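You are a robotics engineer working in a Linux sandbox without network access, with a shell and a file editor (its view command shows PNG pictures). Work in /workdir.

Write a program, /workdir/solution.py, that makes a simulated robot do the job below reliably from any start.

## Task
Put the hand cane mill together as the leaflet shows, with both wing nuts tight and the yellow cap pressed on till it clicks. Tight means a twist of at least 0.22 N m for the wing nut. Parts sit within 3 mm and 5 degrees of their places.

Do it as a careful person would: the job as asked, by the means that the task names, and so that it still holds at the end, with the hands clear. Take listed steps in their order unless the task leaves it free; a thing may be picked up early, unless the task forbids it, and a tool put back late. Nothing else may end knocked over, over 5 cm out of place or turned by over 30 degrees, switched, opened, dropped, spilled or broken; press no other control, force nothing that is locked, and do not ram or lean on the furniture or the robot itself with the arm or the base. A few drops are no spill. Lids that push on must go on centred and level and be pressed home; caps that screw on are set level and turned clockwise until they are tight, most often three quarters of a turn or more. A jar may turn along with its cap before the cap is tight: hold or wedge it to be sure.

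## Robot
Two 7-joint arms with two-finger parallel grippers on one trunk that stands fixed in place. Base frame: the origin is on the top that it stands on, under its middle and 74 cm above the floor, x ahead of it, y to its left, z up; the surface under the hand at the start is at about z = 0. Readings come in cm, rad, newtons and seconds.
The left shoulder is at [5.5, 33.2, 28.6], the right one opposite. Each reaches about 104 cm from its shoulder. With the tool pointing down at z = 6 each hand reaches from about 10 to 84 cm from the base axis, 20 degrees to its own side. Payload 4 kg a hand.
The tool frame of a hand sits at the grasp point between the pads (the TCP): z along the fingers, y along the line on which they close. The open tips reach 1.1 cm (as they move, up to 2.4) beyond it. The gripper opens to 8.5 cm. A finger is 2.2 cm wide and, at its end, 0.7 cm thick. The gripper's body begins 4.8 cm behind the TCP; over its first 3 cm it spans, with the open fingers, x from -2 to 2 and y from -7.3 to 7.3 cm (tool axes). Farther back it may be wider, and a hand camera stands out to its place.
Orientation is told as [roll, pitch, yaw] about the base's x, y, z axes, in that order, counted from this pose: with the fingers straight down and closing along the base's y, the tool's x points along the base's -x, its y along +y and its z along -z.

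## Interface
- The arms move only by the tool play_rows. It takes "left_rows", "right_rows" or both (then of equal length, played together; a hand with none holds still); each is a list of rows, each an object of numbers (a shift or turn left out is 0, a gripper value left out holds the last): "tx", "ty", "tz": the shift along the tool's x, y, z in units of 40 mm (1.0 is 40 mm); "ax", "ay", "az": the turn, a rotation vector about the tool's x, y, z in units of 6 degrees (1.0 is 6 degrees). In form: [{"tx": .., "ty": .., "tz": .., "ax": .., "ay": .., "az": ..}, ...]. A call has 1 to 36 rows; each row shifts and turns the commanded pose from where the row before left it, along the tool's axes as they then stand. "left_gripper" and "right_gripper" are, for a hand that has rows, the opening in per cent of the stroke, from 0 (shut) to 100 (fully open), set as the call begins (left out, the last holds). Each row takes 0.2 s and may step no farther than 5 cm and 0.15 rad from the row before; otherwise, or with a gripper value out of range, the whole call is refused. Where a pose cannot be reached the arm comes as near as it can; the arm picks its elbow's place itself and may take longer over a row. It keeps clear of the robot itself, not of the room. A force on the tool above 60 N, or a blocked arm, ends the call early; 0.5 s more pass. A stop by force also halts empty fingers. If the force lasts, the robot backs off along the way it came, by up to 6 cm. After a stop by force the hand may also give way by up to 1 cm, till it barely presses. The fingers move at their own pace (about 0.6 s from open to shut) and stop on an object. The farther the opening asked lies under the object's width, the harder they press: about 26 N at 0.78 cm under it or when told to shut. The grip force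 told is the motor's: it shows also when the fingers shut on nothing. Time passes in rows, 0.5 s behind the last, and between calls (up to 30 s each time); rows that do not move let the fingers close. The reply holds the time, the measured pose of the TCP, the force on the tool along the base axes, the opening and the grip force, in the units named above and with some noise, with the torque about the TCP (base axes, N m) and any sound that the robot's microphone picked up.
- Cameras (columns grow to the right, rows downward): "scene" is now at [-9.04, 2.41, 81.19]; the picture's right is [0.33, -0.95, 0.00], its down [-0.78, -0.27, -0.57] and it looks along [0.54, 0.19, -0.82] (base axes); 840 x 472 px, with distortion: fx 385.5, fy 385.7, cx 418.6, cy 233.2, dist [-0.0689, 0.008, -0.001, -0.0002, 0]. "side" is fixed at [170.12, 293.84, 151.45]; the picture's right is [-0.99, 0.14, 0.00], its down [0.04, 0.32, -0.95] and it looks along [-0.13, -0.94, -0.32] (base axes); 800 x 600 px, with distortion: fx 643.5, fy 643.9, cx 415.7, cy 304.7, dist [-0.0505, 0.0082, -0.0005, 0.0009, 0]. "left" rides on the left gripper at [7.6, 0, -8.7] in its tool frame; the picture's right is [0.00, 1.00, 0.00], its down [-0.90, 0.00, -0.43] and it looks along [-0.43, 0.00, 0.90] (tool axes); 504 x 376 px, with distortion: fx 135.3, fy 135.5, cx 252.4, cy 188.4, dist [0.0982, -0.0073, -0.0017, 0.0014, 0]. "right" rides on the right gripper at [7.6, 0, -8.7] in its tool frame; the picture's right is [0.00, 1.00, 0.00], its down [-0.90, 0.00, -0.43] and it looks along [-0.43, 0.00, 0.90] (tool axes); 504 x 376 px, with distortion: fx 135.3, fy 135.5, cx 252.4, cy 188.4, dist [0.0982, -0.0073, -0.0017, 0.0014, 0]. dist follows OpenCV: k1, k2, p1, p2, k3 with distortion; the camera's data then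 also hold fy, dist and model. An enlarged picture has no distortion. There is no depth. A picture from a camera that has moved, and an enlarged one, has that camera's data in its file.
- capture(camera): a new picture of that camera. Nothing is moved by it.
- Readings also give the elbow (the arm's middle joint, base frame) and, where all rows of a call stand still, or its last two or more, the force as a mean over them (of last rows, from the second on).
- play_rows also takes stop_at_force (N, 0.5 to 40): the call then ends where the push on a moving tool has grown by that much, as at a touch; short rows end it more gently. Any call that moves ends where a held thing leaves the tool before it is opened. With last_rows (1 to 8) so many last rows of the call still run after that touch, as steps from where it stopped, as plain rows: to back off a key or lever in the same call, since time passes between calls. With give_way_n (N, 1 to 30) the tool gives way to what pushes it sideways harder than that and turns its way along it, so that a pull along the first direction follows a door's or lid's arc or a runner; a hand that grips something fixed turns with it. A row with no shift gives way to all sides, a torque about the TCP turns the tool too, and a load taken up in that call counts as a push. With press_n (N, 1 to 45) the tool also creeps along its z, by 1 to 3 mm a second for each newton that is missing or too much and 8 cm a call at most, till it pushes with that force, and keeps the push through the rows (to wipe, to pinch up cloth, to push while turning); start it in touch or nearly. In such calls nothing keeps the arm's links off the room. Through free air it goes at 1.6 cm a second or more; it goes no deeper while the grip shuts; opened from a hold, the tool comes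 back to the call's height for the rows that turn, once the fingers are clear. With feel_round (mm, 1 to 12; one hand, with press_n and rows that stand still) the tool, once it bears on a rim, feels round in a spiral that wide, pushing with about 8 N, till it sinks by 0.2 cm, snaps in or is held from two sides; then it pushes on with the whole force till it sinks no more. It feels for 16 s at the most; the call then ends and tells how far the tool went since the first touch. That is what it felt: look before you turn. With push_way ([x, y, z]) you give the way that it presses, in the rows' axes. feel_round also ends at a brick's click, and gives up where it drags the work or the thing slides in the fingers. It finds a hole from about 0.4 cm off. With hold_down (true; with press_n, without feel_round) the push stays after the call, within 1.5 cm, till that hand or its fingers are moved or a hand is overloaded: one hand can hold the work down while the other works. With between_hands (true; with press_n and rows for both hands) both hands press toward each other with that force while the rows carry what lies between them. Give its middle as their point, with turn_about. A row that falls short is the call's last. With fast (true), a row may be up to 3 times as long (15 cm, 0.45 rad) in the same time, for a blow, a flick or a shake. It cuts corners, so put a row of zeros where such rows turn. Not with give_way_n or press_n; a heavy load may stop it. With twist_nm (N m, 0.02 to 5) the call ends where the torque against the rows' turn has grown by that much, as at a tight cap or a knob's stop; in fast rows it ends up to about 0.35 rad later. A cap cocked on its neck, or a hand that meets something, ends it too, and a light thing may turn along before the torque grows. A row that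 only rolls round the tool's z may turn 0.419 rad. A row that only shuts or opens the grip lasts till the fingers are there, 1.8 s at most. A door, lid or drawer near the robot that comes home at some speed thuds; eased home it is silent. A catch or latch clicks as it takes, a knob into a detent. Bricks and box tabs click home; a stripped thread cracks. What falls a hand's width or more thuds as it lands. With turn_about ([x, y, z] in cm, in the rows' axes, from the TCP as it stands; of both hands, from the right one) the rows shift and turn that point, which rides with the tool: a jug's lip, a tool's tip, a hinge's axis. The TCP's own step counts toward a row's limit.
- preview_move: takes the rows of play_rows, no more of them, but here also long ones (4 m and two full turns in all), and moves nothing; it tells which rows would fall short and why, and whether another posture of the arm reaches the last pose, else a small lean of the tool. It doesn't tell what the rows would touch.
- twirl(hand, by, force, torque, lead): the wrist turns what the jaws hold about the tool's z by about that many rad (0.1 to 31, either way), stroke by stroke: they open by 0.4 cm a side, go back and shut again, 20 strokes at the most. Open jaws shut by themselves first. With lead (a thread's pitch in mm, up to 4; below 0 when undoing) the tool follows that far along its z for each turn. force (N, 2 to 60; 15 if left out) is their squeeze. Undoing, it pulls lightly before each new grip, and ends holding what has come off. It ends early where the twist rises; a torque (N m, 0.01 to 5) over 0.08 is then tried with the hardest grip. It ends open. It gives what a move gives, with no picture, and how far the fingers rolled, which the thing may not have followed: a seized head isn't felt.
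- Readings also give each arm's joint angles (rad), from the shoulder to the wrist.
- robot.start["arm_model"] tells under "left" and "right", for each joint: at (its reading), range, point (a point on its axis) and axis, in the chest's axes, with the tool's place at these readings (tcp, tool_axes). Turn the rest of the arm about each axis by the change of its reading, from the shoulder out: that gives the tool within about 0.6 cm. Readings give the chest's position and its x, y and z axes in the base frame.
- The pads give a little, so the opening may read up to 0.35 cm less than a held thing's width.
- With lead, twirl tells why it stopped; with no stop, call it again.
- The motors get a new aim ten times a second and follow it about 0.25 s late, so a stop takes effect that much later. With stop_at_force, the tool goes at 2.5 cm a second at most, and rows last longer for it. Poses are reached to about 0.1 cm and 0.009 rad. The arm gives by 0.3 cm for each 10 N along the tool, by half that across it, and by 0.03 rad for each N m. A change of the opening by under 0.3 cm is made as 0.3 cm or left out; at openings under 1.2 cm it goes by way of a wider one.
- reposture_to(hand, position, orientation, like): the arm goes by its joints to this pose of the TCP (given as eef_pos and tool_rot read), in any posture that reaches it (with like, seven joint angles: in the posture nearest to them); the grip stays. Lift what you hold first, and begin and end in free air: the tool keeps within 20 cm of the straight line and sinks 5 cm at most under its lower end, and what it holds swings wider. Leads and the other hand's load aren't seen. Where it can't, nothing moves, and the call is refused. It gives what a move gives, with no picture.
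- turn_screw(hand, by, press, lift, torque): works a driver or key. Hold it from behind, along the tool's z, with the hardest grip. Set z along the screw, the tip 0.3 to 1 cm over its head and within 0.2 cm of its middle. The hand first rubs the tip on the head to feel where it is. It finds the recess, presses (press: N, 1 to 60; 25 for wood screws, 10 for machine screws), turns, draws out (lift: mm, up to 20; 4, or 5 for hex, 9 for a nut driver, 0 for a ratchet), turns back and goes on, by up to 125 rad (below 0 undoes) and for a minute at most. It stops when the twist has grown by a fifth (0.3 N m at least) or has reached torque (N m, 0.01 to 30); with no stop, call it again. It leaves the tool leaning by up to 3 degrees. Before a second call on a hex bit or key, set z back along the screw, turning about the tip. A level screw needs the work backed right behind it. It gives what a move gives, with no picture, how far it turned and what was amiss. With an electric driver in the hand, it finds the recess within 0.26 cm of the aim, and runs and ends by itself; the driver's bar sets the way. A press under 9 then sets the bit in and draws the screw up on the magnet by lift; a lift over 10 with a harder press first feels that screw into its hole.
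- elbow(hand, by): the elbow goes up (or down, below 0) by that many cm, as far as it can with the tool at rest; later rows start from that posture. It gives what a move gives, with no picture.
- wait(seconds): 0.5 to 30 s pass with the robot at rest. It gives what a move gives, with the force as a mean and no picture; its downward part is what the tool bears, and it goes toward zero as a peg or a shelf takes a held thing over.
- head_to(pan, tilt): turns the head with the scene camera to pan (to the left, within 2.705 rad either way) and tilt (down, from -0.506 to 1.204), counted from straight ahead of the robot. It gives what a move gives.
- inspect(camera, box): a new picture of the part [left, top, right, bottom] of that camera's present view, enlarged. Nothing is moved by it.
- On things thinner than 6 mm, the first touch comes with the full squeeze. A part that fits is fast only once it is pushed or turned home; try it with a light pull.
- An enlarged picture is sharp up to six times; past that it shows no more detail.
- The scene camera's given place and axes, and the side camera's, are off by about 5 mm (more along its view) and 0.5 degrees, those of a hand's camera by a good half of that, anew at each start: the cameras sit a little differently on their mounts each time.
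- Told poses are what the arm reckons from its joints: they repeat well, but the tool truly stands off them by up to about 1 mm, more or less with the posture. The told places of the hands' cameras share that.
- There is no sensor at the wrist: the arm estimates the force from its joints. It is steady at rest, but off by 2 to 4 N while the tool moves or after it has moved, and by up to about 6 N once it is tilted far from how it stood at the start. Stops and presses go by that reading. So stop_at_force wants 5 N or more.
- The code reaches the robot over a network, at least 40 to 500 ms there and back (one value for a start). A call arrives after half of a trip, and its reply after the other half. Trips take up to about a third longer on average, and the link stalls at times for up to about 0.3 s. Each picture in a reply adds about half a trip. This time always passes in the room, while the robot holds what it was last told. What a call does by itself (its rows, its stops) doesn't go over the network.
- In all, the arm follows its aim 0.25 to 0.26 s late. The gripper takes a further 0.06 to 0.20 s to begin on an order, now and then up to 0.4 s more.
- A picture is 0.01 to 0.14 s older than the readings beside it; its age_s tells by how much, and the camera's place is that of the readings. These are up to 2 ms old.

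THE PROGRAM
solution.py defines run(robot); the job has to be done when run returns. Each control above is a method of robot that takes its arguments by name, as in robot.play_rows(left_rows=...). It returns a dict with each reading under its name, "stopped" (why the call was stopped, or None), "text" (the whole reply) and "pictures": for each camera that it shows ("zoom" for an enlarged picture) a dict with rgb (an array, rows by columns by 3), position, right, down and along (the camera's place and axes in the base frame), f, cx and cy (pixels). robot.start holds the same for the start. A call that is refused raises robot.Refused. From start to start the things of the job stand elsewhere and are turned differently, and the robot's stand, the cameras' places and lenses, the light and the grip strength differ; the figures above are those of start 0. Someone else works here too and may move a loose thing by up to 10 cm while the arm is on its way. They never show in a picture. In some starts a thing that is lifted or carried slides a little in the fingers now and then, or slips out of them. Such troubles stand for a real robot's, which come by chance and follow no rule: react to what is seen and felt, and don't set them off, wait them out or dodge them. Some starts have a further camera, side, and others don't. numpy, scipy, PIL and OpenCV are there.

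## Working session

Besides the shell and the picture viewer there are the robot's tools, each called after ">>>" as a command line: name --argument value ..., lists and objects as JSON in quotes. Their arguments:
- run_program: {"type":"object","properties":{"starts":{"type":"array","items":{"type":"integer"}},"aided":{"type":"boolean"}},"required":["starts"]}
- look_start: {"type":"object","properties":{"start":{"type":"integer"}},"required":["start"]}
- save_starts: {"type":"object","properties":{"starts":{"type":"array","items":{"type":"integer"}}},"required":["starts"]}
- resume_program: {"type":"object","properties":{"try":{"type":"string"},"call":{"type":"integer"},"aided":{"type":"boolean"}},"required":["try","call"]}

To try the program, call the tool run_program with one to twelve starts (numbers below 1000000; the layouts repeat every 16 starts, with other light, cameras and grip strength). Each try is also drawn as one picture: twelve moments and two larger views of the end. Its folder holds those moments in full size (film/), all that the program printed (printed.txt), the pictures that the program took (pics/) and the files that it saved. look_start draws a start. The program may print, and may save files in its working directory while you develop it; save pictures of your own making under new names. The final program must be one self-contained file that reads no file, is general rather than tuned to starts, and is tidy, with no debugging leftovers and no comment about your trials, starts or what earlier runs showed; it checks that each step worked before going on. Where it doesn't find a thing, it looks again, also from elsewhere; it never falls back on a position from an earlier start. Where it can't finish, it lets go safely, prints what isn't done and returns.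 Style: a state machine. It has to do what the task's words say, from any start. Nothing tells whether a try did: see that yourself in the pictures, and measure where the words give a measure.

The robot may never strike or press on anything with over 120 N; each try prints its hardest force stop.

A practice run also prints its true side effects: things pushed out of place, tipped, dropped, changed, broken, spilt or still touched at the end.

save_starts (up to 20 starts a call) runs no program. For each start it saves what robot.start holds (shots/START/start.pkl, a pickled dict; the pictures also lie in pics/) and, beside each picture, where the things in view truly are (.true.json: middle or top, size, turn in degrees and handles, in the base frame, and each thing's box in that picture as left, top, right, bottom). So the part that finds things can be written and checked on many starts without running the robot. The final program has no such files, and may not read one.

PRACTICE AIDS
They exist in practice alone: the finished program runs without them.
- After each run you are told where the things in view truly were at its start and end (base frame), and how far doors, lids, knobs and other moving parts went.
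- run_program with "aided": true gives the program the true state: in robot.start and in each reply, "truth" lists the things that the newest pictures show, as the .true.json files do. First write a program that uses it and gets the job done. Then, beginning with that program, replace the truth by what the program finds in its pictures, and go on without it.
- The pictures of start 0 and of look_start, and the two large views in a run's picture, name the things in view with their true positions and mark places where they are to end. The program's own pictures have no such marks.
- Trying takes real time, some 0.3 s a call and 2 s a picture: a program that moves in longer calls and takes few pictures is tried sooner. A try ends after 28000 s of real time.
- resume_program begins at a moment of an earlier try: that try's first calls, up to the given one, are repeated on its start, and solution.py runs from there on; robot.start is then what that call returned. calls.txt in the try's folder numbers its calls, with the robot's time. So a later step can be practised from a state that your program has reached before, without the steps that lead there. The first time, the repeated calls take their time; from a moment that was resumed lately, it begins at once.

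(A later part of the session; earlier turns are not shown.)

```bash
cd /workdir && cat src/h_plan.py src/i_rig.py src/j_seats.py
```

```text
from g_world import *  # DEV


# ----------------------------------------------------------------------------------------------
# Choosing the arm and the hold, and where a part has to be set down to be taken anew
# ----------------------------------------------------------------------------------------------
REGRIP = 4.0  # the cost of setting a part down on the way
NUDGES = np.vstack([ring(length, 0, 12) for length in (3.0, 5.5, 9.0)])


class Leg:
    """One carry or drag. grasp: the tool's pose in the thing's frame. end: the thing's pose at the end,
    and rest its way of lying there, or None at its seat."""

    def __init__(self, arm, hold, grasp, end, rest, dragged=False):
        self.arm, self.hold, self.grasp, self.end, self.rest, self.dragged = arm, hold, grasp, end, rest, dragged


def reach_costs(arm, poses, rise):
    """How hard it is for the arm to come down to each pose from so much higher."""
    margin = np.minimum(arm.postures(poses)[1], arm.postures(shift(z=rise) @ poses)[1])
    return np.where(margin > 0, 2.5 * np.maximum(0, 1 - margin / 0.4) ** 2, np.inf)


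def tool_costs(world, relief, tools, hold, rise=7.0, upright=0.5):
    """For each arm, the cost of the hold at each of the tool's poses. upright weighs the tool's lean."""
    costs = np.full((len(world.arms), *tools.shape[:-2]), np.inf)
    usable = (np.abs(tools[..., 2, 1]) < 0.1) & (tools[..., 2, 2] < -0.3)
    costs[:, usable] = [reach_costs(arm, tools[usable], rise) for arm in world.arms]
    usable &= np.isfinite(costs).any(0)
    if usable.any():
        tools = tools[usable]
        lean = np.arccos(np.clip(-tools[:, 2, 2], -1, 1))
        failed = sum(np.abs((tools - tool) * (3, 3, 3, 1)).max((1, 2)) < 1.0 for tool in world.shunned)
        costs[:, usable] += hold.cost + relief.crowding(tools, hold.width, hold.opening) + upright * lean ** 2 + 3.0 * failed
    return costs


def hold_costs(world, relief, kind, poses, sweep=(0.0,), **options):
    """The cost of each hold on the thing at each pose, by pose, arm, hold and turn that leaves it alike.
    The hand has to be able to turn it there through the angles of sweep."""
    placed = np.array([(np.array(poses) @ turn(z=angle))[:, None] @ kind.alike for angle in sweep])
    costs = np.array([tool_costs(world, relief, placed @ hold.pose, hold, **options).max(1) for hold in kind.holds])
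    return costs.transpose(2, 1, 0, 3)


def stands(world, relief, thing, nudges=()):
    """The (pose, rest) pairs in which the thing can be set down: at a free spot, nudged, or in the rack."""
    kind = thing.kind
    rests = range(kind in ROLLERS, len(kind.rests))
    stops = [(shift(*nudge) @ thing.pose, thing.rest) for nudge in nudges if thing.rest in rests]
    stops += [(shift(*spot) @ pose, rest) for spot in relief.free_spots(world.top) for rest in rests for pose in kind.turns(rest, PI / 4)]
    clear = relief.gaps([pose for pose, _ in stops], kind.cloud)[2] > -0.1 if stops else []
    stops = [(pose, rest) for (pose, rest), free in zip(stops, clear) if free and world.on_top(apply(pose, kind.cloud[::10]))]
    if kind in ROLLERS and world.rack:
        others = [other.middle for other in world.loose if other is not thing]
        holes = [world.rack.pose @ shift(x=x, z=RACK_TOP - STUB) for x in RACK_HOLES]
        stops += [(hole, 0) for hole in holes if all(np.linalg.norm((other - hole[:3, 3])[:2]) > 6 for other in others)]
    return stops


def pinches(thing):
    """Holds that do for dragging the thing as it lies. The less squarely the pads meet it, the worse they are."""
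    cloud, found = apply(thing.pose, thing.kind.fine_cloud), []
    lengthwise = heading(np.linalg.eigh(np.cov(cloud[:, :2].T))[1][:, 1])
    for yaw in lengthwise + np.arange(12) * PI / 12:
        local = apply(turn(z=-yaw), cloud)
        for x in np.arange(local[:, 0].min() + 0.5, local[:, 0].max() - 0.4, 0.5 + 0.05 * thing.kind.radius):
            band = local[np.abs(local[:, 0] - x) < 1.1]
            low, high = band[:, 1].min(), band[:, 1].max()
            one, other = band[band[:, 1] < low + 0.06], band[band[:, 1] > high - 0.06]
            skew = max(0, one[:, 0].min() - other[:, 0].max(), other[:, 0].min() - one[:, 0].max())
            inside = min(np.abs(one[:, 0] - x).min(), np.abs(other[:, 0] - x).min()) < 0.8
            if high - low < 6.5 and skew * thing.kind.radius < 4 and inside:
                point = x, (low + high) / 2, max(0.25, min(one[:, 2].max(), other[:, 2].max()) - 1.0)
                cost = skew + 0.05 * abs(x - local[:, 0].mean())
                for hold in holds(math.ceil((high - low) * 5) / 5, point, STEEP, (0, 180), cost=cost):
                    found.append(Hold(inverse(thing.pose) @ turn(z=yaw) @ hold.pose, hold.width, hold.cost))
    itself = Relief([thing.body])
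    return [hold for hold in found if itself.gaps([thing.pose @ hold.pose], np.vstack(hand_points(hold.opening + 0.6)))[0, 0] > 0.1]


def plan_drag(world, relief, thing, stops, remaining):
    """The cost and leg of the best drag to one of the stops, from each of which the rest of the way costs remaining."""
    near = [k for k, (pose, _) in enumerate(stops) if np.allclose(pose[:3, :3], thing.pose[:3, :3]) and np.linalg.norm(pose - thing.pose) < 10]
    best = np.inf, None
    if near:
        ways = np.array([np.linspace(thing.pose, stops[k][0], 7) for k in near])
        buried = (relief.clearances(ways.reshape(-1, 4, 4), thing.kind.cloud)[0] < -0.1).sum(1).reshape(len(near), -1)
        remaining = remaining[near] + np.where((buried <= buried[:, :1]).all(1), 0.1 * buried[:, 1:].any(1), np.inf)
        for hold in pinches(thing):
            if tool_costs(world, relief, ways[0, :1] @ hold.pose, hold).min() + remaining.min() < best[0]:
                costs = tool_costs(world, relief, ways @ hold.pose, hold).max(2) + remaining
                arm, end = np.unravel_index(costs.argmin(), costs.shape)
                if costs.min() < best[0]:
                    best = costs.min(), Leg(world.arms[arm], hold, hold.pose, ways[end, -1], thing.rest, True)
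    return best


def plan(world, thing, seat, coming=()):
    """The cost of bringing the thing to the seat, and the first leg. With coming, the bodies that
    are to be fitted before it, that leg only makes it ready."""
    kind, now, then = thing.kind, world.relief(thing), Relief([*world.bodies(thing), *coming])
    taking = hold_costs(world, now, kind, [thing.pose])[0]
    ends = [(pose, None) for pose in seat.poses(world)]
    leaving = hold_costs(world, then, kind, [pose for pose, _ in ends], seat.sweep, rise=seat.rise, upright=seat.upright)
    totals = taking.min(2) + leaving.min(3) + (np.inf if coming else 0)
    if totals.min() > REGRIP and (stops := stands(world, then, thing, NUDGES)):
        standing = hold_costs(world, then, kind, [pose for pose, _ in stops])
        onward = leaving.min((0, 3))
        for _ in range(3):
            remaining = REGRIP + (standing.min(3) + onward).min((1, 2))
            onward = np.minimum(onward, (standing.min(3) + remaining[:, None, None]).min(0))
        ends, leaving = ends + stops, np.concatenate([leaving, standing + remaining[:, None, None, None]])
        totals = np.concatenate([totals, taking.min(2) + leaving[-len(stops):].min(3)])
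        if taking.min() > REGRIP or np.isinf(totals.min()):
            cost, leg = plan_drag(world, now, thing, stops, remaining)
            if cost < totals.min():
                return cost, leg
    end, arm, hold = np.unravel_index(totals.argmin(), totals.shape)
    taken, left = kind.alike[taking[arm, hold].argmin()], kind.alike[leaving[end, arm, hold].argmin()]
    pose, rest = ends[end]
    return totals.min(), Leg(world.arms[arm], kind.holds[hold], taken @ kind.holds[hold].pose, pose @ left @ inverse(taken), rest)


def plan_aside(world, carry):
    """The best leg that sets the held thing down again, or None."""
    thing, leg = carry.thing, carry.leg
    kind, relief = thing.kind, world.relief(thing)
    stops = stands(world, relief, thing)
    if leg.dragged or not stops:
        return None
    ends = np.array([pose for pose, _ in stops])[:, None] @ kind.alike
    costs = tool_costs(world, relief, ends @ leg.grasp, leg.hold)[world.arms.index(leg.arm)]
    stop, left = np.unravel_index(costs.argmin(), costs.shape)
    return Leg(leg.arm, leg.hold, leg.grasp, ends[stop, left], stops[stop][1]) if np.isfinite(costs.min()) else None


def hemmed_in(world, thing, coming):
    """Whether the thing will be hard to take once the coming bodies stand on the mill, and was not before."""
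    fixed = [*world.robot, *(other.body for other in world.things if other not in world.loose)]
    now, then = (hold_costs(world, Relief(bodies), thing.kind, [thing.pose]).min() for bodies in (fixed, [*fixed, *coming]))
    return then >= now + 2.0
from h_plan import *  # DEV


# ----------------------------------------------------------------------------------------------
# Moving about, and looking over the table
# ----------------------------------------------------------------------------------------------
LOOKING_HEIGHT, LOOKING_WIDTH = 38.0, 4.0
WORK_AREA = Shape().box((-68, 68), (-34, 36), (0, 12), False)  # about the base
TILES = [(x, y, 0) for x in (46, 23, 0, -23, -46) for y in (-11, 13)]  # in the base's frame


class Setback(Exception):
    """A step did not go as it should."""


class Rig:
    """Both arms in their world. Only one works at a time, the other waits out of its way."""

    def __init__(self, robot):
        self.link = Link(robot)
        self.arms = [Arm(self.link, "left"), Arm(self.link, "right")]
        self.world = World(self.arms)

    def travel(self, arm, goal, opening=None, load=None):
        for other in self.arms:
            if other is not arm and not other.parked:
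                self.park(other)
        arm.parked = False
        self.go(arm, goal, opening, load)

    def park(self, arm):
        self.go(arm, arm.over(1.0 if arm.sign > 0 else -0.8, 30, 46), LOOKING_WIDTH)
        arm.parked = True

    def go(self, arm, goal, opening, load=None):
        widths = [round(width, 1) for width in sorted([arm.width, arm.width if opening is None else opening])]
        stopped = arm.follow(self.world.route(arm, goal, widths, load), opening=opening)
        if stopped or arm.strays_from(goal):
            print("strayed", (inverse(goal) @ arm.pose)[:3, 3], rotvec(inverse(goal) @ arm.pose), arm.reading("joint angles"), arm.postures(goal))  # DEV
            raise Setback(f"the {arm.side} arm did not get there ({stopped})")

    def viewpoint(self, point, slant, taken=()):
        """The arm and pose from which the point shows at that angle from the vertical, apart from the taken eyes."""
        relief, options = self.world.relief(), []
        for arm in self.arms:
            poses = np.array([arm.over(azimuth, out, LOOKING_HEIGHT) for azimuth in np.arange(-1.7, 1.75, 0.1) for out in range(24, 62, 3)])
            eyes = (poses @ MOUNT)[:, :3, 3]
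            sights = unit(point - eyes)
            ahead = np.einsum("nij,ni->nj", poses[:, :3, :3], sights)
            costs = 10 * np.abs(np.arccos(-sights[:, 2]) - slant) + 0.2 * reach_costs(arm, poses, 0) + 0.3 * arm.parked
            costs += 10 * (np.abs(ahead[:, 0]) > 0.33) + 0.005 * np.linalg.norm(poses[:, :3, 3] - arm.pose[:3, 3], axis=1)
            costs += 3 * relief.crowding(poses, LOOKING_WIDTH) + sum(3.0 * (np.linalg.norm(eyes - eye, axis=1) < 14) for eye in taken)
            options += [(cost, arm, pose) for cost, pose in zip(costs, poses) if np.isfinite(cost)]
        options.sort(key=lambda option: option[0])
        bodies = [*self.world.robot, *(thing.body for thing in self.world.things if np.linalg.norm((thing.middle - point)[:2]) > 2)]
        for _, arm, pose in options[:60]:
            if not any(shape.hides(*apply(inverse(place), [apply(pose, MOUNT[:3, 3])]), apply(inverse(place), [point]))[0] for shape, place in bodies):
                return arm, pose
        return options[0][1:]

    def look_from(self, arm, pose, points):
        self.travel(arm, pose, LOOKING_WIDTH)
        if arm.mount_support < 0.75:
            arm.calibrate()
        return arm.look(points)

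    def find_base(self):
        """Looks for the mill's base with the head, in several ways if need be."""
        for pan in (None, 0.0, 0.7, -0.7):
            if pan is not None:
                self.link.call("head_to", pan=pan, tilt=1.0)
            data = self.link.call("capture", camera="scene")["pictures"]["scene"]
            view = View(data, camera_pose(data))
            red, green, blue = np.moveaxis(view.smooth + 4, 2, 0)
            fill = cv2.GaussianBlur(((green > 1.25 * red) & (green > 1.05 * blue)).astype(np.float32), (0, 0), 18)
            place = shift(*view.on_level(np.unravel_index(fill.argmax(), fill.shape)[::-1], 2.5)[:2])
            poses = [fit([view], BASE.shape, pose, FLAT * 1.5, (5, 3, 2))
                     for _, pose in search(view, BASE.shape, [place @ pose for pose in BASE.turns(0, PI / 36)], 9, keep=6)]
            support, pose = max(((edge_support([view], BASE.shape, pose), pose) for pose in poses), key=lambda result: result[0])
            log(self, "base", None, None, support)  # DEV
            if support > 0.3:
                self.world.base = Thing(BASE, pose)
                return view
        raise Setback("the mill's base is not to be seen")

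    def find_leaflet(self, wide, views):
        """The leaflet stands behind the base on the spout's side and faces the work."""
        base = self.world.base.pose
        poses = [base @ shift(38, 25) @ turn(z=PI / 2 + angle) for angle in np.radians(np.arange(-40, 41, 3))]
        poses = [fit(wide + views, LEAFLET.shape, pose, FLAT * 1.5, (10, 6, 3))
                 for view in wide for _, pose in search(view, LEAFLET.shape, poses, 18, keep=4)]
        self.world.leaflet = Thing(LEAFLET, max(poses, key=lambda pose: edge_support(wide + views, LEAFLET.shape, pose)))

    def scan(self, points):
        """Pictures of the table round the points from above, in an order that spares ways."""
        stops = [(*self.viewpoint(point, 0.0), point) for point in points]
        stops.sort(key=lambda stop: (stop[0].parked, -stop[0].sign, -stop[0].sign * stop[0].postures(stop[1])[0][0]))
        return [self.look_from(arm, pose, point + ring(19, 0, 8)) for arm, pose, point in stops]

    def survey(self):
        """Finds the base, the leaflet, the rack and as many of the parts as show from above."""
        world = self.world
        for arm in self.arms:
            self.park(arm)
        wide = [self.find_base()]
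        tiles = apply(world.base.pose, TILES)
        views = self.scan(tiles[:4])
        wide.append(min(self.arms, key=lambda arm: arm.parked).look())
        views += self.scan(tiles[4:])
        world.base.pose = fit(views, *world.base.body, FLAT * 1.5, (14, 8, 4, 3))
        self.find_leaflet(wide, views)
        self.recognise(views, world.missing())
        log(self, "survey", None, None, len(views), len(world.loose), [kind.name for kind in world.missing()], [round(a.mount_support, 2) for a in self.arms])  # DEV

    def seek(self, near):
        """Looks for the missing parts, first near that point, from above and then from the side."""
        tiles = sorted(apply(self.world.base.pose, TILES), key=lambda tile: np.linalg.norm(tile - near))
        for slant, point in itertools.product((0.0, 0.55), [near * (1, 1, 0), *tiles]):
            if not self.world.missing():
                break
            self.recognise([self.look_from(*self.viewpoint(point, slant), point + ring(17, 0, 8))], self.world.missing())
            log(self, "seek", None, None, slant, point, [kind.name for kind in self.world.missing()])  # DEV

    def recognise(self, views, wanted):
        """Notes the wanted things that the views show, after a second look at the doubtful ones from the side."""
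        world = self.world
        known = world.things
        screens = [*world.robot, world.leaflet.body, *(thing.body for thing in world.seated)]
        kinds, pool = list(dict.fromkeys(wanted)), []
        for view in views:
            view.screens += screens
            prepare(view, (WORK_AREA, world.base.pose))
        for view in views:
            pool += candidates(view, views, kinds, known + pool)
        for thing in choose(views, pool, wanted, known):
            others = rivals(thing, pool)
            if thing.score < SURE or any(differ(thing, other) for other in others):
                size = max(5.0, thing.kind.radius + 2)
                view = self.look_from(*self.viewpoint(thing.middle, 0.6), around(thing.middle, size))
                view.screens += screens
                views.append(prepare(view, (WORK_AREA, world.base.pose)))
                near = [refit(views, other) for other in pool if overlap(thing, other)]
                apart = [other for other in pool if other not in near]
                pool += candidates(view, views, [kind for kind in kinds if kind.colour == thing.kind.colour], known + apart)
        for thing in choose(views, pool, wanted, known):
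            if thing.kind is RACK:
                world.rack = thing
            else:
                world.loose.append(thing)
            if thing.kind in ROLLERS:
                thing.longness = longness(showing(views, thing), thing)
        world.sort_rollers()
        snapshot((world.things, views, pool), f"{self.link.n:03d}_views.pkl")  # DEV
from i_rig import *  # DEV


# ----------------------------------------------------------------------------------------------
# The parts' places on the mill, in the leaflet's order
# ----------------------------------------------------------------------------------------------
class Seat:
    """A part's place in the base's frame. gates: the heights over it at which the part meets a hole or a pin.
    sweep: the angles through which the hand turns it there. upright: how much it matters that the tool
    stands upright. yaws: the ways in which the part may be turned. key: the height at which it meets a
    hexagon. landing: the height at which it comes to rest before it is screwed or pressed home."""

    def __init__(self, kind, place, gates, sweep=(0.0,), upright=1.5, yaws=(0.0,), key=0.0, landing=0.0):
        self.kind, self.at, self.gates = kind, shift(*place), gates
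        self.sweep, self.upright, self.yaws, self.key = sweep, upright, yaws, key
        self.landing = landing
        self.rise = gates[0] + 3.0

    def poses(self, world):
        return [world.base.pose @ self.at @ turn(z=yaw) for yaw in self.yaws]


BORES = (0.0, -PITCH, PITCH)
ROLLER_FOOT, PLATE_TOP = BOSS_TOP + FLANGE - STUB, POST_TOP + PLATE_THICKNESS
GEAR_FOOT = PLATE_TOP + FLANGE
SHORT_TOP, LONG_TOP, SPIGOT_TOP = ROLLER_FOOT + SHORT_HEX, ROLLER_FOOT + LONG_HEX, ROLLER_FOOT + 18.8
CRANK_FOOT = GEAR_FOOT + GEAR_HEIGHT
WIGGLE = (-0.55, 0.0, 0.55)
MESHING = np.radians((6, 18, 30, 42, 54))  # the turns at which a tooth meets a gap of the middle gear
SEATS = [
    *(Seat(BUSH, (x, 0, BOSS_TOP - NECK), (NECK,)) for x in BORES),
    Seat(GUIDE, (*POCKET, POCKET_FLOOR), (BOSS_TOP - POCKET_FLOOR,)),
    *(Seat(SHORT if x else LONG, (x, 0, ROLLER_FOOT), (STUB,)) for x in BORES),
    Seat(PLATE, (0, 0, POST_TOP), (SPIGOT_TOP - POST_TOP, STUD_TOP - POST_TOP)),
    *(Seat(BUSH, (x, 0, PLATE_TOP - NECK), ((SHORT_TOP if x else SPIGOT_TOP) - PLATE_TOP + NECK, NECK)) for x in BORES),
    *(Seat(NUT, (x, 0, PLATE_TOP), (STUD_TOP - PLATE_TOP,), np.linspace(0, -4, 9), 1000, np.arange(6) * PI / 6, landing=0.7)
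      for x in (-POST, POST)),
    Seat(GEAR, (0, 0, GEAR_FOOT), (SPIGOT_TOP - GEAR_FOOT,), WIGGLE, key=LONG_TOP - GEAR_FOOT),
    *(Seat(GEAR, (x, 0, GEAR_FOOT), (SHORT_TOP - GEAR_FOOT,), WIGGLE, yaws=MESHING, key=SHORT_TOP - GEAR_FOOT) for x in BORES[1:]),
    Seat(CRANK, (0, 0, CRANK_FOOT), (SPIGOT_TOP - CRANK_FOOT,), WIGGLE, key=LONG_TOP - CRANK_FOOT),
    Seat(CAP, (0, 0, CRANK_FOOT + HUB_HEIGHT), (SPIGOT_TOP - CRANK_FOOT - HUB_HEIGHT,), upright=1000, landing=0.4),
]
IN_RACK = Seat(SHORT, (0, 0, RACK_TOP - STUB), (STUB,))  # where a roller that lay is stood up
```

```bash
cd /workdir && cat src/k_skills.py src/l_job.py
```

```text
from j_seats import *  # DEV


# ----------------------------------------------------------------------------------------------
# Taking, setting down and fitting parts
# ----------------------------------------------------------------------------------------------
SHOWS = 0.45  # the share of a thing's edges that must show for it to be there
TOUCH = 8.0  # N
IN_FINGERS = np.array([0.25, 0.05, 0.25, 0.01, 0.06, 0.02])  # how far off a held thing may be, in the tool's axes
MILL_DOUBT = np.array([0.15, 0.15, 0.08, 0, 0, 0.003])
SEAT_DOUBT = np.array([0.1, 0.1, 0.3, 0.02, 0.02, 0.1])
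PECKS = [np.zeros(3), np.zeros(3), *ring(0.13, 0, 6), *ring(0.25, 0, 8)]
THREAD_PITCH, THREAD_LENGTH = 0.125, 0.75
TIGHT = 0.45  # N m, with room for the arm's error of reckoning
HUB_HOLD = holds(1.7, (0, 0, 0.5), (0,))[0]  # on a wing nut's hub, where the pads' edges drive the wings
HARDEST_PRESS = 50.0  # N


class Lost(Setback):
    """A thing is not where it should be. near: where to look for it first."""

    def __init__(self, thing, near, how):
        super().__init__(f"the {thing.kind.name} {how}")
        self.thing, self.near = thing, near


class Carry:
    """A thing in an arm's fingers, on one leg of its way."""

    def __init__(self, thing, leg):
        self.thing, self.leg, self.arm = thing, leg, leg.arm
        self.grasp = inverse(thing.pose) @ leg.arm.pose

    @property
    def pose(self):
        """Where the thing is now."""
        self.thing.pose = self.arm.pose @ inverse(self.grasp)
        return self.thing.pose

    @property
    def empty(self):
        return self.arm.width < self.leg.hold.width - 0.6

    def over(self, goal):
        return self.pose[2, 3] - goal[2, 3]


def best_fit(view, shape, poses, doubt, frame, screens=()):
    """The (support, pose) of the best of the fits that begin at the poses. The first is trusted a little more."""
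    fits = [fit([view], shape, pose, doubt, (12, 8, 5, 3), frame, screens) for pose in poses]
    supports = np.array([edge_support([view], shape, pose, screens) for pose in fits])
    best = (supports + 0.03 * (np.arange(len(fits)) == 0)).argmax()
    return supports[best], fits[best]


class Fitter(Rig):
    """The rig with the skills that the assembly takes."""
    carry = None

    def clear_above(self, thing, tool, hold):
        """The tool's pose lifted till the finger tips stand over the thing."""
        lowest = apply(tool, hand_points(hold.width, hold.opening)[0])[:, 2].min()
        return shift(z=thing.corners[:, 2].max() + 1.5 - lowest) @ tool

    def sight(self, arm, thing, span=1.2):
        """Looks for the thing near where it should lie, and notes where it truly does."""
        extent = apply(thing.pose, LONG.corners) if thing.kind in ROLLERS else thing.corners
        view, screens, middle = arm.look(around(extent, span)), self.world.bodies(thing), shift(*thing.middle)
        turns = np.radians((0, -12, 12, -24, 24)) if thing.kind.rests[thing.rest][1] else (0,)
        poses = [moved(thing.pose, (0, 0, 0, 0, 0, angle), middle) for angle in turns]
        poses = [thing.pose, *(pose for _, pose in search(view, thing.kind.shape, poses, span, keep=5, screens=screens))]
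        support, pose = best_fit(view, thing.kind.shape, poses, FLAT * (1, 1, 1, 1, 1, len(turns) > 1), middle, screens)
        log(self, "sight", view, [(thing.kind.shape, pose)], support, delta(thing.pose, pose))  # DEV
        if support < SHOWS:
            raise Lost(thing, thing.middle, "is not where it was")
        thing.pose, kind = pose, thing.kind
        if kind in ROLLERS:
            thing.longness = longness([view], thing, screens)
            log(self, "longness", None, None, kind.name, thing.longness)  # DEV
            self.world.sort_rollers()
        if thing.kind is not kind:
            raise Setback(f"that is not the {kind.name}")

    def take(self, thing, leg):
        """Picks the thing up."""
        arm, hold = leg.arm, leg.hold
        self.travel(arm, self.clear_above(thing, thing.pose @ leg.grasp, hold), hold.opening)
        self.sight(arm, thing)
        tool = thing.pose @ leg.grasp
        above = self.clear_above(thing, tool, hold)
        arm.follow([above, above, tool], stop_at_force=TOUCH)
        log(self, "down", None, None, delta(tool, arm.pose))  # DEV
        if np.linalg.norm((arm.pose - tool)[:3, 3]) > 0.5:
            arm.follow([above] * 2, pace=2.0)
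            raise Lost(thing, thing.middle, "could not be reached")
        arm.grip(0)
        self.carry = Carry(thing, leg)
        if not leg.dragged:
            arm.follow([shift(z=3) @ arm.pose] * 3, pace=1.5)
            self.check()

    def check(self, points=()):
        """Looks at the held thing, and at the points, and notes how it now sits in the fingers. Gives the view."""
        carry = self.carry
        arm, thing, pose = carry.arm, carry.thing, carry.pose
        if carry.empty:
            raise Setback(f"the {thing.kind.name} is not in the fingers")
        view, pads = arm.look([*around(thing.corners, 0.6), *points]), arm.pose @ shift(z=1.2)
        poses = [moved(pose, (0, 0, 0, 0, angle, 0), pads) for angle in np.linspace(-0.36, 0.36, 9)]
        poses = [pose, *(slid for _, slid in search(view, thing.kind.shape, poses, 1.0, pads[:3, [0, 2]].T, keep=2))]
        support, found = best_fit(view, thing.kind.shape, poses, IN_FINGERS, pads)
        log(self, "check", view, [(thing.kind.shape, found)], support, delta(np.eye(4), inverse(pads) @ found @ inverse(pose) @ pads), arm.width, arm.reading("contact_force")[2])  # DEV
        thing.pose, carry.grasp = found, inverse(found) @ arm.pose
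        return view

    def bring(self, pose):
        self.travel(self.carry.arm, pose @ self.carry.grasp, load=self.carry.thing)

    def aim(self, gate):
        """Where the leg truly ends for this arm, from a look at the held thing and the mill or rack together."""
        world, thing, leg = self.world, self.carry.thing, self.carry.leg
        view = self.check(apply(leg.end, ring(min(thing.kind.radius + 2.5, 7.0), gate, 8)))
        shape, pose = (world.mill(), world.base.pose) if leg.rest is None else world.rack.body
        screens = [thing.body, *world.robot]
        poses = [pose, *(place for _, place in search(view, shape, [pose], 0.6, screens=screens))]
        support, found = best_fit(view, shape, poses, MILL_DOUBT, shift(*leg.end[:3, 3]), screens)
        log(self, "aim", view, [(shape, found), thing.body], support, delta(leg.end, found @ inverse(pose) @ leg.end))  # DEV
        if leg.rest is not None and support < 0.6 * SHOWS:
            raise Lost(world.rack, world.rack.middle, "is not where it was")
        return found @ inverse(pose) @ leg.end

    def line_up(self, target):
        """Brings the held thing's origin to the target's. Turns too small for the arm to follow are left out."""
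        carry = self.carry
        for attempt in range(4):
            off = target[:3, 3] - carry.pose[:3, 3]
            if attempt == 0 and np.linalg.norm(rotvec(inverse(carry.pose) @ target)) > 0.012:
                carry.arm.follow([target @ carry.grasp], pace=0.8)
            elif np.linalg.norm(off[:2]) > 0.05 or abs(off[2]) > 0.2:
                carry.arm.follow([shift(*off) @ carry.arm.pose], pace=0.6)
            else:
                break
        log(self, "line", None, None, attempt, delta(target, carry.pose))  # DEV

    def lower(self, goal, height, force=TOUCH):
        """Lowers the held thing straight to that height over the goal, slowly at first, unless it meets something."""
        carry = self.carry
        drop, tool = carry.over(goal) - height, carry.arm.pose
        poses = [shift(z=-depth) @ tool for depth in (*np.arange(0.15, min(drop, 0.8), 0.15), drop)]
        stopped = carry.arm.follow(poses, pace=0.4, stop_at_force=force)
        log(self, "lower", None, None, bool(stopped), carry.over(goal))  # DEV

    def insert(self, seat):
        """Brings the held thing down through the seat's gates. Gives the seat's pose as the arm found it."""
        carry = self.carry
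        self.bring(shift(z=seat.gates[0] + 2.0) @ carry.leg.end)
        for gate, below in zip(seat.gates, (*seat.gates[1:], None)):
            height = seat.landing - 0.4 if below is None else below + 1.2
            for count, peck in enumerate(PECKS):
                if count % 7 < 2:
                    goal = self.aim(gate)
                self.line_up(shift(*peck) @ shift(z=gate + 0.4) @ goal)
                self.lower(goal, height)
                if 0.4 < carry.over(goal) < seat.key + 0.2:
                    self.wiggle(goal)
                    self.lower(goal, height)
                if carry.over(goal) < height + (0.8 if below is None else 0.4) and not carry.empty:
                    break
                carry.arm.follow([shift(z=gate + 0.9 - carry.over(goal)) @ carry.arm.pose] * 2, pace=0.8)
                if carry.empty:
                    raise Setback(f"the {carry.thing.kind.name} is not in the fingers")
            else:
                raise Setback(f"the {carry.thing.kind.name} does not go in")
        return goal

    def wiggle(self, goal):
        """Turns the held part to and fro under a light push, so that its bore finds the shaft's hexagon."""
        carry = self.carry
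        stopped = carry.arm.circle([WIGGLE[0], WIGGLE[-1], 0.0], carry.pose[:3, 3], press_n=6)
        log(self, "wiggle", None, None, stopped, delta(goal, carry.pose))  # DEV

    def screw_down(self, goal):
        """Starts the held wing nut on its thread and turns it by half turns till it twice resists the twist."""
        carry = self.carry
        arm, stud = carry.arm, carry.pose[:3, 3]
        start = turn(z=heading(-arm.pose[:3, 0])) @ HUB_HOLD.pose
        arm.circle([-PI / 2], stud, press_n=6)
        carry.grasp = HUB_HOLD.pose
        angle, total, resisted = PI / 2, PI / 2, False
        for stroke in range(20):
            back = PI / 2 if stroke == 0 else PI if angle > PI - 0.2 else 0.0
            angle -= back
            foot = goal[2, 3] + max(0.0, THREAD_LENGTH - THREAD_PITCH * total / FULL)
            tool = shift(*stud[:2], foot) @ turn(z=-angle) @ start
            arm.grip(5.6)
            arm.circle([back], stud)
            arm.follow([tool])
            arm.grip(0)
            if not 0.3 < arm.width < 3.3:
                raise Setback("the wing nut is not on its stud")
            stopped = arm.circle([min(angle - PI, -0.8)], stud, 0.1, twist_nm=TIGHT)
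            gone = wrap(rotvec(inverse(tool) @ arm.pose)[2] - PI / 2) + PI / 2
            angle, total = angle + gone, total + gone
            if stopped or stroke == 0: log(self, "stroke", None, None, stopped and stopped[:60], gone, total / FULL, arm.width, (arm.pose - tool)[:3, 3], arm.reading("contact_force"))  # DEV
            if stopped and resisted and gone < 0.7:
                return
            resisted = bool(stopped)
        raise Setback("the wing nut does not get tight")

    def clicked(self):
        return any("snap" in sound or "click" in sound for sound in self.link.sounds)

    def press_home(self, arm, cap):
        """Presses on the cap's top with shut fingers, a little harder each time, till it clicks."""
        top = shift(*cap.middle[:2], cap.corners[:, 2].max() + tip_reach(0) + 0.6) @ turn(z=heading(-arm.pose[:3, 0])) @ DOWN
        arm.follow([shift(z=1) @ top] * 3, opening=0)
        arm.follow([top])
        idle = arm.reading("contact_force")[2]
        while not self.clicked() and arm.reading("contact_force")[2] - idle < HARDEST_PRESS and arm.pose[2, 3] > top[2, 3] - 2.0:
            if arm.follow([shift(z=-0.2) @ arm.pose] * 2):
                break
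        log(self, "press", None, None, self.link.sounds, arm.reading("contact_force")[2] - idle, delta(top, arm.pose))  # DEV
        arm.follow([shift(z=3) @ top] * 2, pace=2.0, opening=LOOKING_WIDTH)

    def let_go(self):
        """Opens the fingers and lifts them clear."""
        carry, self.carry = self.carry, None
        carry.thing.pose = carry.pose
        carry.arm.grip(carry.leg.hold.opening)
        carry.arm.follow([self.clear_above(carry.thing, carry.arm.pose, carry.leg.hold)] * 3, pace=2.0)

    def height_over(self, arm, thing, goal):
        """How high the thing shows over the goal. Notes its pose."""
        view, screens = arm.look(around(thing.corners, 1.5)), self.world.bodies(thing)
        turns = (0, -0.2, 0.2, -0.4, 0.4) if thing.kind.rests[0][1] else (0,)
        poses = [shift(z=rise) @ goal @ turn(z=angle) for rise in np.arange(0, 2.1, 0.2) for angle in turns]
        poses = [goal, *(pose for _, pose in search(view, thing.kind.shape, poses, 0.1, keep=3, screens=screens))]
        support, found = best_fit(view, thing.kind.shape, poses, SEAT_DOUBT, None, screens)
        log(self, "sits", view, [(thing.kind.shape, found)], support, delta(goal, found))  # DEV
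        if support < 0.8 * SHOWS:
            raise Lost(thing, thing.middle, "is not at its place")
        thing.pose, thing.rest = found, 0
        return found[2, 3] - goal[2, 3]

    def set_down(self):
        """Sets the held thing down where its leg ends, or drags it there."""
        thing, leg = self.carry.thing, self.carry.leg
        if leg.dragged:
            leg.arm.follow([shift(*(leg.end - thing.pose)[:2, 3], 0.1) @ leg.arm.pose] * 2, pace=0.5, stop_at_force=15)
        elif thing.kind in ROLLERS and leg.rest == 0:
            self.insert(IN_RACK)
        else:
            self.bring(shift(z=3.0) @ leg.end)
            self.check()
            self.line_up(shift(z=0.5) @ leg.end)
            self.lower(leg.end, -0.15, 6.0)
        self.let_go()
        thing.pose, thing.rest = shift(*(thing.pose - leg.end)[:2, 3]) @ leg.end, leg.rest
        self.sight(leg.arm, thing)
from k_skills import *  # DEV


# ----------------------------------------------------------------------------------------------
# The job as a state machine. Each state does one step and gives the state that follows.
# ----------------------------------------------------------------------------------------------
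PATIENCE = 12  # steps that may go wrong or be added for one seat
EARLY_MOVES = 10  # how often parts may be taken before their turn


class Job:
    def __init__(self, robot):
        self.rig = Fitter(robot)
        self.world = self.rig.world
        self.thing = self.leg = self.goal = self.setback = None
        self.near = None  # where a missing part was last known
        self.tries = self.early = 0

    @property
    def seat(self):
        return SEATS[len(self.world.seated)]

    def run(self, state):
        while state:
            try:
                state = state()
            except (Setback, self.rig.link.robot.Refused) as setback:
                print(f"Setback: {setback}")
                self.setback, self.tries = setback, self.tries + 1
                state = self.recover if self.tries <= PATIENCE else self.give_up

    def survey(self):
        self.rig.survey()
        self.near = self.world.base.middle
        self.world.note_top()
        return self.seek

    def seek(self):
        self.rig.seek(self.near)
        return self.choose

    def best_step(self):
        """The cost, leg and part of the next step: for a part that later ones would hem in, else for the next seat."""
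        world, todo = self.world, SEATS[len(self.world.seated):]
        for thing in world.loose if self.early < EARLY_MOVES else ():
            last = max(k for k, seat in enumerate(todo) if seat.kind is thing.kind)
            coming = [(seat.kind.shape, seat.poses(world)[0]) for seat in todo[:last]]
            if hemmed_in(world, thing, coming):
                cost, leg = plan(world, thing, self.seat) if thing.kind is self.seat.kind else plan(world, thing, todo[last], coming)
                if np.isfinite(cost):
                    self.early += 1
                    return cost, leg, thing
        plans = [(*plan(world, thing, self.seat), thing) for thing in world.loose if thing.kind is self.seat.kind]
        return min(plans, key=lambda option: option[0], default=(np.inf, None, None))

    def choose(self):
        if len(self.world.seated) == len(SEATS):
            return self.finish
        save_job(self)  # DEV
        cost, self.leg, self.thing = self.best_step()
        log(self.rig, "CHOOSE", None, None, len(self.world.seated), self.seat.kind.name, float(cost), self.leg and (self.thing.kind.name, fmt(self.thing.middle), self.leg.arm.side, self.leg.dragged, round(math.degrees(math.acos(min(1, -(self.thing.pose @ self.leg.grasp)[2, 2])))), self.thing.rest, self.leg.rest), self.rig.link.readings["clock"])  # DEV
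        return self.pick if np.isfinite(cost) else self.give_up

    def pick(self):
        self.rig.take(self.thing, self.leg)
        return self.place if self.leg.rest is None else self.restand

    def restand(self):
        self.tries += 1
        self.rig.set_down()
        return self.choose if self.tries <= PATIENCE else self.give_up

    def place(self):
        self.rig.link.sounds.clear()
        self.goal = self.rig.insert(self.seat)
        return self.tighten if self.seat.kind is NUT else self.release

    def tighten(self):
        self.rig.screw_down(self.goal)
        self.goal = self.goal @ turn(z=rotvec(inverse(self.goal) @ self.rig.carry.pose)[2])
        return self.release

    def release(self):
        self.rig.let_go()
        return self.press if self.seat.kind is CAP else self.confirm

    def press(self):
        if not self.rig.clicked():
            self.rig.press_home(self.leg.arm, self.thing)
        return self.confirm

    def confirm(self):
        """Counts the part as seated if it shows at its place."""
        if self.rig.height_over(self.leg.arm, self.thing, self.goal) > 0.45:
            raise Setback(f"the {self.thing.kind.name} sits too high")
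        if self.seat.kind is CAP and not self.rig.clicked():
            raise Setback("the cap has not clicked")
        self.thing.pose = self.leg.end @ turn(z=rotvec(inverse(self.leg.end) @ self.thing.pose)[2])
        self.world.loose.remove(self.thing)
        self.world.seated.append(self.thing)
        self.world.shunned, self.tries = [], 0
        return self.choose

    def recover(self):
        """Frees the hand, and forgets the place of a part that has gone astray."""
        rig, carry = self.rig, self.rig.carry
        if self.world.top is None:
            return self.survey
        if self.leg:
            self.world.shunned.append(self.leg.arm.pose)
        if carry and carry.empty:
            rig.carry = None
            self.setback = Lost(carry.thing, carry.pose[:3, 3], "has slipped out")
        elif carry:
            self.put_aside()
        if isinstance(self.setback, Lost):
            self.world.forget(self.setback.thing)
            self.near = self.setback.near
        return self.seek

    def put_aside(self):
        leg = plan_aside(self.world, self.rig.carry)
        if leg is None:
            raise Setback("there is no place to set the part down")
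        self.rig.carry.leg = leg
        self.rig.set_down()

    def give_up(self):
        for step in (self.put_aside, self.rig.let_go):
            with contextlib.suppress(Setback, self.rig.link.robot.Refused):
                if self.rig.carry:
                    step()
        return self.finish

    def finish(self):
        for arm in self.rig.arms:
            with contextlib.suppress(Setback, self.rig.link.robot.Refused):
                if not arm.parked:
                    self.rig.park(arm)
        left = [seat.kind.name for seat in SEATS[len(self.world.seated):]]
        print("Not fitted: " + ", ".join(left) if left else "The mill is put together.")


def run(robot):
    job = Job(robot)
    job.run(job.survey)
```

```bash
cd /workdir && cat dev/hooks.py dev/x1.py dev/x2.py dev/env.py dev/sub.py dev/build.py dev/res.sh dev/sum.py dev/t_plan.py dev/t_check.py dev/t_free.py
```

```text
import pickle,io,sys,time
np.set_printoptions(precision=2,suppress=True,linewidth=200)
def _names():
    g=globals(); return {id(v):k for k,v in g.items() if isinstance(v,(type,Kind,Shape)) or type(v).__name__=='function'}|{id(h):('H',k,i) for k,v in g.items() if isinstance(v,Kind) for i,h in enumerate(v.holds)}|{id(v.shape):('S',k) for k,v in g.items() if isinstance(v,Kind)}|{id(h):('E',i) for i,h in enumerate(g.get('SEATS',()))}
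def snapshot(obj,path,robot=None):
    N=_names()
    class P(pickle.Pickler):
        def persistent_id(s,o):
            if robot is not None and o is robot: return 'ROBOT'
            if type(o).__name__=='View': return ('V',cv2.imencode('.png',o.rgb)[1],o.focal,o.middle,o.pose,o.screens)
            return N.get(id(o))
    P(open(path,'wb')).dump(obj)
def restore(path,robot=None):
    g=globals()
    class U(pickle.Unpickler):
        def persistent_load(s,k):
            if k=='ROBOT': return robot
            if isinstance(k,str): return g[k]
            if k[0]=='V': return View(dict(rgb=k[1] if k[1].ndim==3 else cv2.imdecode(k[1],1),f=k[2],cx=k[3][0],cy=k[3][1]),k[4],k[5])
            if k[0]=='E': return g['SEATS'][k[1]]
            return g[k[1]].holds[k[2]] if k[0]=='H' else g[k[1]].shape
    return U(open(path,'rb')).load()
_call=Link.call
def _counted(self,control,**kw):
    self.n=getattr(self,'n',0)+1
    r=_call(self,control,**kw)
    for l in r['text'].splitlines():
        if l.startswith('heard') or (l.startswith('stopped') and 'as much as was asked' not in l and 'torque grew' not in l): say(self.n,'*',r['clock'],l[:170])
    return r
Link.call=_counted
def delta(a,b): return np.r_[(b[:3,3]-a[:3,3]),rotvec(b@inverse(a))*100].round(2)
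def fmt(x):
    if isinstance(x,np.ndarray): return '['+' '.join(f'{v:.2f}'.replace('0.','.',1) if abs(v)<1 else f'{v:.1f}' for v in x)+']'
    return f'{x:.2f}' if isinstance(x,float) else str(x)
_out=[]
def say(*a):
    with open('log.txt','a') as f: f.write(' '.join(map(str,a))+'\n')
_print=print
def print(*a,**k):
    say('!',*a)
    if not str(a[0]).startswith(('Setb','stray')): _print(*[str(x)[:110] for x in a],**k)
def log(rig,what,view,items,*values):
    say(rig.link.n,what,*map(fmt,values))
    if view is None: return
    im=cv2.resize(view.rgb,None,fx=1.5,fy=1.5,interpolation=cv2.INTER_CUBIC).copy()
    for shape,pose in items:
        _,px,_=view.trace(shape,pose,5.0,[o for o in items if o[0] is not shape])
        for u,v in (px+0.5)*1.5-0.5: cv2.circle(im,(int(round(u)),int(round(v))),1,(255,0,255),-1)
    cv2.imwrite(f'{rig.link.n:03d}_{what}.jpg',im[...,::-1])
    snapshot((view,items),f'{rig.link.n:03d}_{what}.pkl')
def save_job(job):
    s,job.setback=job.setback,None
    snapshot(job,f'job{job.rig.link.n:03d}.pkl',job.rig.link.robot); job.setback=s
def resume(path,robot):
    job=restore('/workdir/runs/'+path,robot); job.rig.link.readings.update(robot.start); return job
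def guarded(f,robot):
    import traceback
    try: f(robot)
    except Exception as e: say(traceback.format_exc()); _print('CRASH',repr(e)[:200])
_run=run
def run(robot): guarded(_run,robot)
def run(robot):
    def f(robot):
        job=Job(robot)
        job.choose=lambda: (snapshot((job.world.things,[],[]),'world.pkl'), say('clock',job.rig.link.readings['clock']))[1]
        job.run(job.survey)
    guarded(f,robot)
import sys; sys.path[:0]=['/workdir/src','/workdir/dev']
import glob as _g
for _f in sorted(_g.glob('/workdir/src/*.py'))+['/workdir/dev/hooks.py']:
    exec(compile(''.join(l if not l.startswith('from ') or 'scipy' in l else '\n' for l in open(_f)),_f,'exec'))
from meas import draw,tile,bundle
from truth import truth
def sub(p,a,b):
    p='/workdir/src/'+p+'.py'; s=open(p).read(); assert s.count(a)==1,(p,a,s.count(a)); open(p,'w').write(s.replace(a,b))
def cut(p,a,b,new):
    p='/workdir/src/'+p+'.py'; s=open(p).read(); assert s.count(a)==1,(p,a,s.count(a)); i=s.index(a); j=s.index(b,i+1) if b else len(s); open(p,'w').write(s[:i]+new+s[j:])
"""python3 dev/build.py [extra.py ...] [--upto letter]: joins src/*.py (and extras) into solution.py"""
import sys,glob,re,os
args=sys.argv[1:]; upto='z'
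if '--upto' in args: i=args.index('--upto'); upto=args[i+1]; del args[i:i+2]
files=[f for f in sorted(glob.glob('/workdir/src/*.py')) if os.path.basename(f)[0]<=upto]+args
out=[]
for f in files:
    lines=[l for l in open(f).read().split('\n') if not (l.rstrip().endswith("# DEV") and (not args or l.startswith("from ")))]
    out.append('\n'.join(lines).strip('\n'))
open('/workdir/solution.py','w').write('\n\n\n'.join(out)+'\n')
import py_compile; py_compile.compile('/workdir/solution.py',cfile='/tmp/x.pyc',doraise=True)
print(sum(o.count('\n')+3 for o in out),'lines')
#!/bin/bash
# dev/res.sh try call : build a solution that resumes the job snapshot
echo "JOB='$1/job$(printf %03d $2).pkl'" > /tmp/job.py; python3 /workdir/dev/build.py dev/hooks.py dev/x1.py /tmp/job.py dev/r.py
# sum.py run-number(s): one paragraph for each try: setbacks, retries and odd sits
import sys,glob,re
for n in sys.argv[1:]:
  for d in sorted(glob.glob(f'/workdir/runs/{n}*'),key=lambda d:int(d.split('start')[-1])):
    L=open(d+'/log.txt').read().splitlines(); out=[]; seat=None; lows=0; last=''
    for l in L:
        w=l.split()
        if not w: continue
        if w[0].isdigit(): last=w[0]
        if len(w)>1 and w[1]=='CHOOSE':
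            seat=w[2]; lows=0
        elif w[0]=='!' and w[1]!='strayed': out.append(f'[{last} s{seat}] '+' '.join(w[1:]).replace('Setback: ','')[:70])
        elif len(w)>1 and w[1]=='lower' and w[2]=='True' and float(w[3])>1.0: out.append(f'[{last} s{seat}] stuck{w[3]}')
        elif len(w)>3 and w[1]=='*' and not('snap' in l and seat=='17'): out.append(f'[{last} s{seat}] '+' '.join(w[3:])[:60])
        elif len(w)>2 and w[1]=='sits':
            v=[float(x) for x in re.search(r'\[(.*)\]',l).group(1).split()]
            if float(w[2])<0.5 or max(map(abs,v[:3]))>0.3: out.append(f'[{last} s{seat}] sits '+' '.join(w[2:6]))
        elif 'Error' in l: out.append(l[:100])
    print(d.split('/')[-1],f'calls {last}:','; '.join(out)[:1500])
exec(open('/workdir/dev/env.py').read())
import glob,time
class FR:
    def __init__(s,n): s.start=pickle.load(open(f'/workdir/shots/{n}/start.pkl','rb'))
def world(s):
    link=Link(FR(s)); W=World([Arm(link,'left'),Arm(link,'right')])
    f=[f for d in sorted(glob.glob('/workdir/runs/*_start*')) if int(d.split('start')[-1])%16==s for f in (glob.glob(d+'/world.pkl') or sorted(glob.glob(d+'/0[345]?_views.pkl'))[:1])]
    if not f: return None
    for t in restore(f[-1])[0]:
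        if t.kind in(BASE,RACK,LEAFLET): setattr(W,t.kind.name,t)
        else: W.loose.append(t)
    if s==8:
        for t in W.loose:
            if t.kind is BUSH and t.rest==2: t.rest=0; t.pose=shift(44.22,8.34)
    W.note_top()
    return W
tilt=lambda T:round(math.degrees(math.acos(min(1,-T[2,2]))))
def simulate(W):
    job=Job.__new__(Job); job.world=W; job.early=0; out=[]; n=0; slow=0
    while len(W.seated)<len(SEATS):
        t0=time.time(); cost,leg,th=job.best_step(); seat=job.seat; n+=1; slow=max(slow,time.time()-t0)
        if not np.isfinite(cost) or n>45:
            out.append(seat.kind.name+' FAIL'); n=0
            th=th or [t for t in W.loose if t.kind is seat.kind][0]
        elif leg.rest is not None or cost>2.5:
            out.append(f"{'*' if th.kind is not seat.kind else ''}{th.kind.name[:4]} {leg.arm.side[0]}{cost:.1f}{'D' if leg.dragged else ''}({tilt(th.pose@leg.grasp)}>{tilt(leg.end@leg.grasp)}{'' if leg.rest is None else 'r%d'%leg.rest})")
        if np.isfinite(cost) and leg.rest is not None and n: th.pose=leg.end; th.rest=leg.rest; continue
        W.loose.remove(th); th.pose=seat.poses(W)[0]; W.seated.append(th)
    return f'{slow:.0f}s '+'; '.join(out)
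if __name__=='__main__':
  for s in map(int,sys.argv[1:]):
    W=world(s)
    if W is not None: print(s,simulate(W),flush=True)
exec(open('/workdir/dev/env.py').read())
import glob,re
def checks(pattern,test):
    for d in sorted(glob.glob('/workdir/runs/'+pattern)):
        first=None
        for l in open(d+'/log.txt'):
            w=l.split()
            if len(w)>1 and w[1]=='CHOOSE': first=None; kind=l
            if len(w)>1 and w[1]=='check' and test(kind,float(w[-2])):
                v=[float(x) for x in re.search(r'\[(.*)\]',l).group(1).split()]
                view,items=restore(f'{d}/{int(w[0]):03d}_check.pkl'); shape,found=items[0]
                tool=view.screens[0][1]; pads=tool@shift(z=1.2)
                prior=pads@inverse(shift(*v[:3])@turn(*np.array(v[3:])/100))@inverse(pads)@found
                if first is None: first=inverse(tool)@prior
                yield d.split('/')[-1]+'/'+w[0],view,shape,tool@first,pads,found
# t_free.py run/NNN_sight.pkl ... : free fit of the logged thing
exec(open('/workdir/dev/env.py').read())
ims=[]
for f in sys.argv[1:]:
    view,items=restore('/workdir/runs/'+f); shape,pose=items[0]
    kind=[k for k in PARTS if k.shape is shape][0]; mid=shift(*apply(pose,kind.middle))
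    tilts=[(0,0)]+[(a*math.cos(b),a*math.sin(b)) for a in (0.25,0.5,0.8) for b in np.arange(12)*PI/6]
    poses=[moved(pose,(0,0,0,x,y,z),mid) for x,y in tilts for z in ((0,-.3,.3) if kind is NUT else (0,))]
    poses=[shift(z=-apply(p,kind.corners)[:,2].min())@p for p in poses]
    c=[p for _,p in search(view,shape,poses,1.2,keep=12)]
    s,p=best_fit(view,shape,c,np.array([.5,.5,.2,.15,.15,.15]),mid)
    print(f,round(s,2),'up in own frame',p[2,:3].round(3),'lowest',apply(p,kind.corners)[:,2].min().round(2),'mid',apply(p,kind.middle))
    im=view.rgb.copy()
    for u,v in view.trace(shape,p,4.0)[1]: cv2.circle(im,(int(round(u)),int(round(v))),1,(255,0,255),-1)
    ims.append(im[...,::-1])
cv2.imwrite('/tmp/m.png',cv2.resize(np.hstack(ims),None,fx=.7,fy=.7))
```

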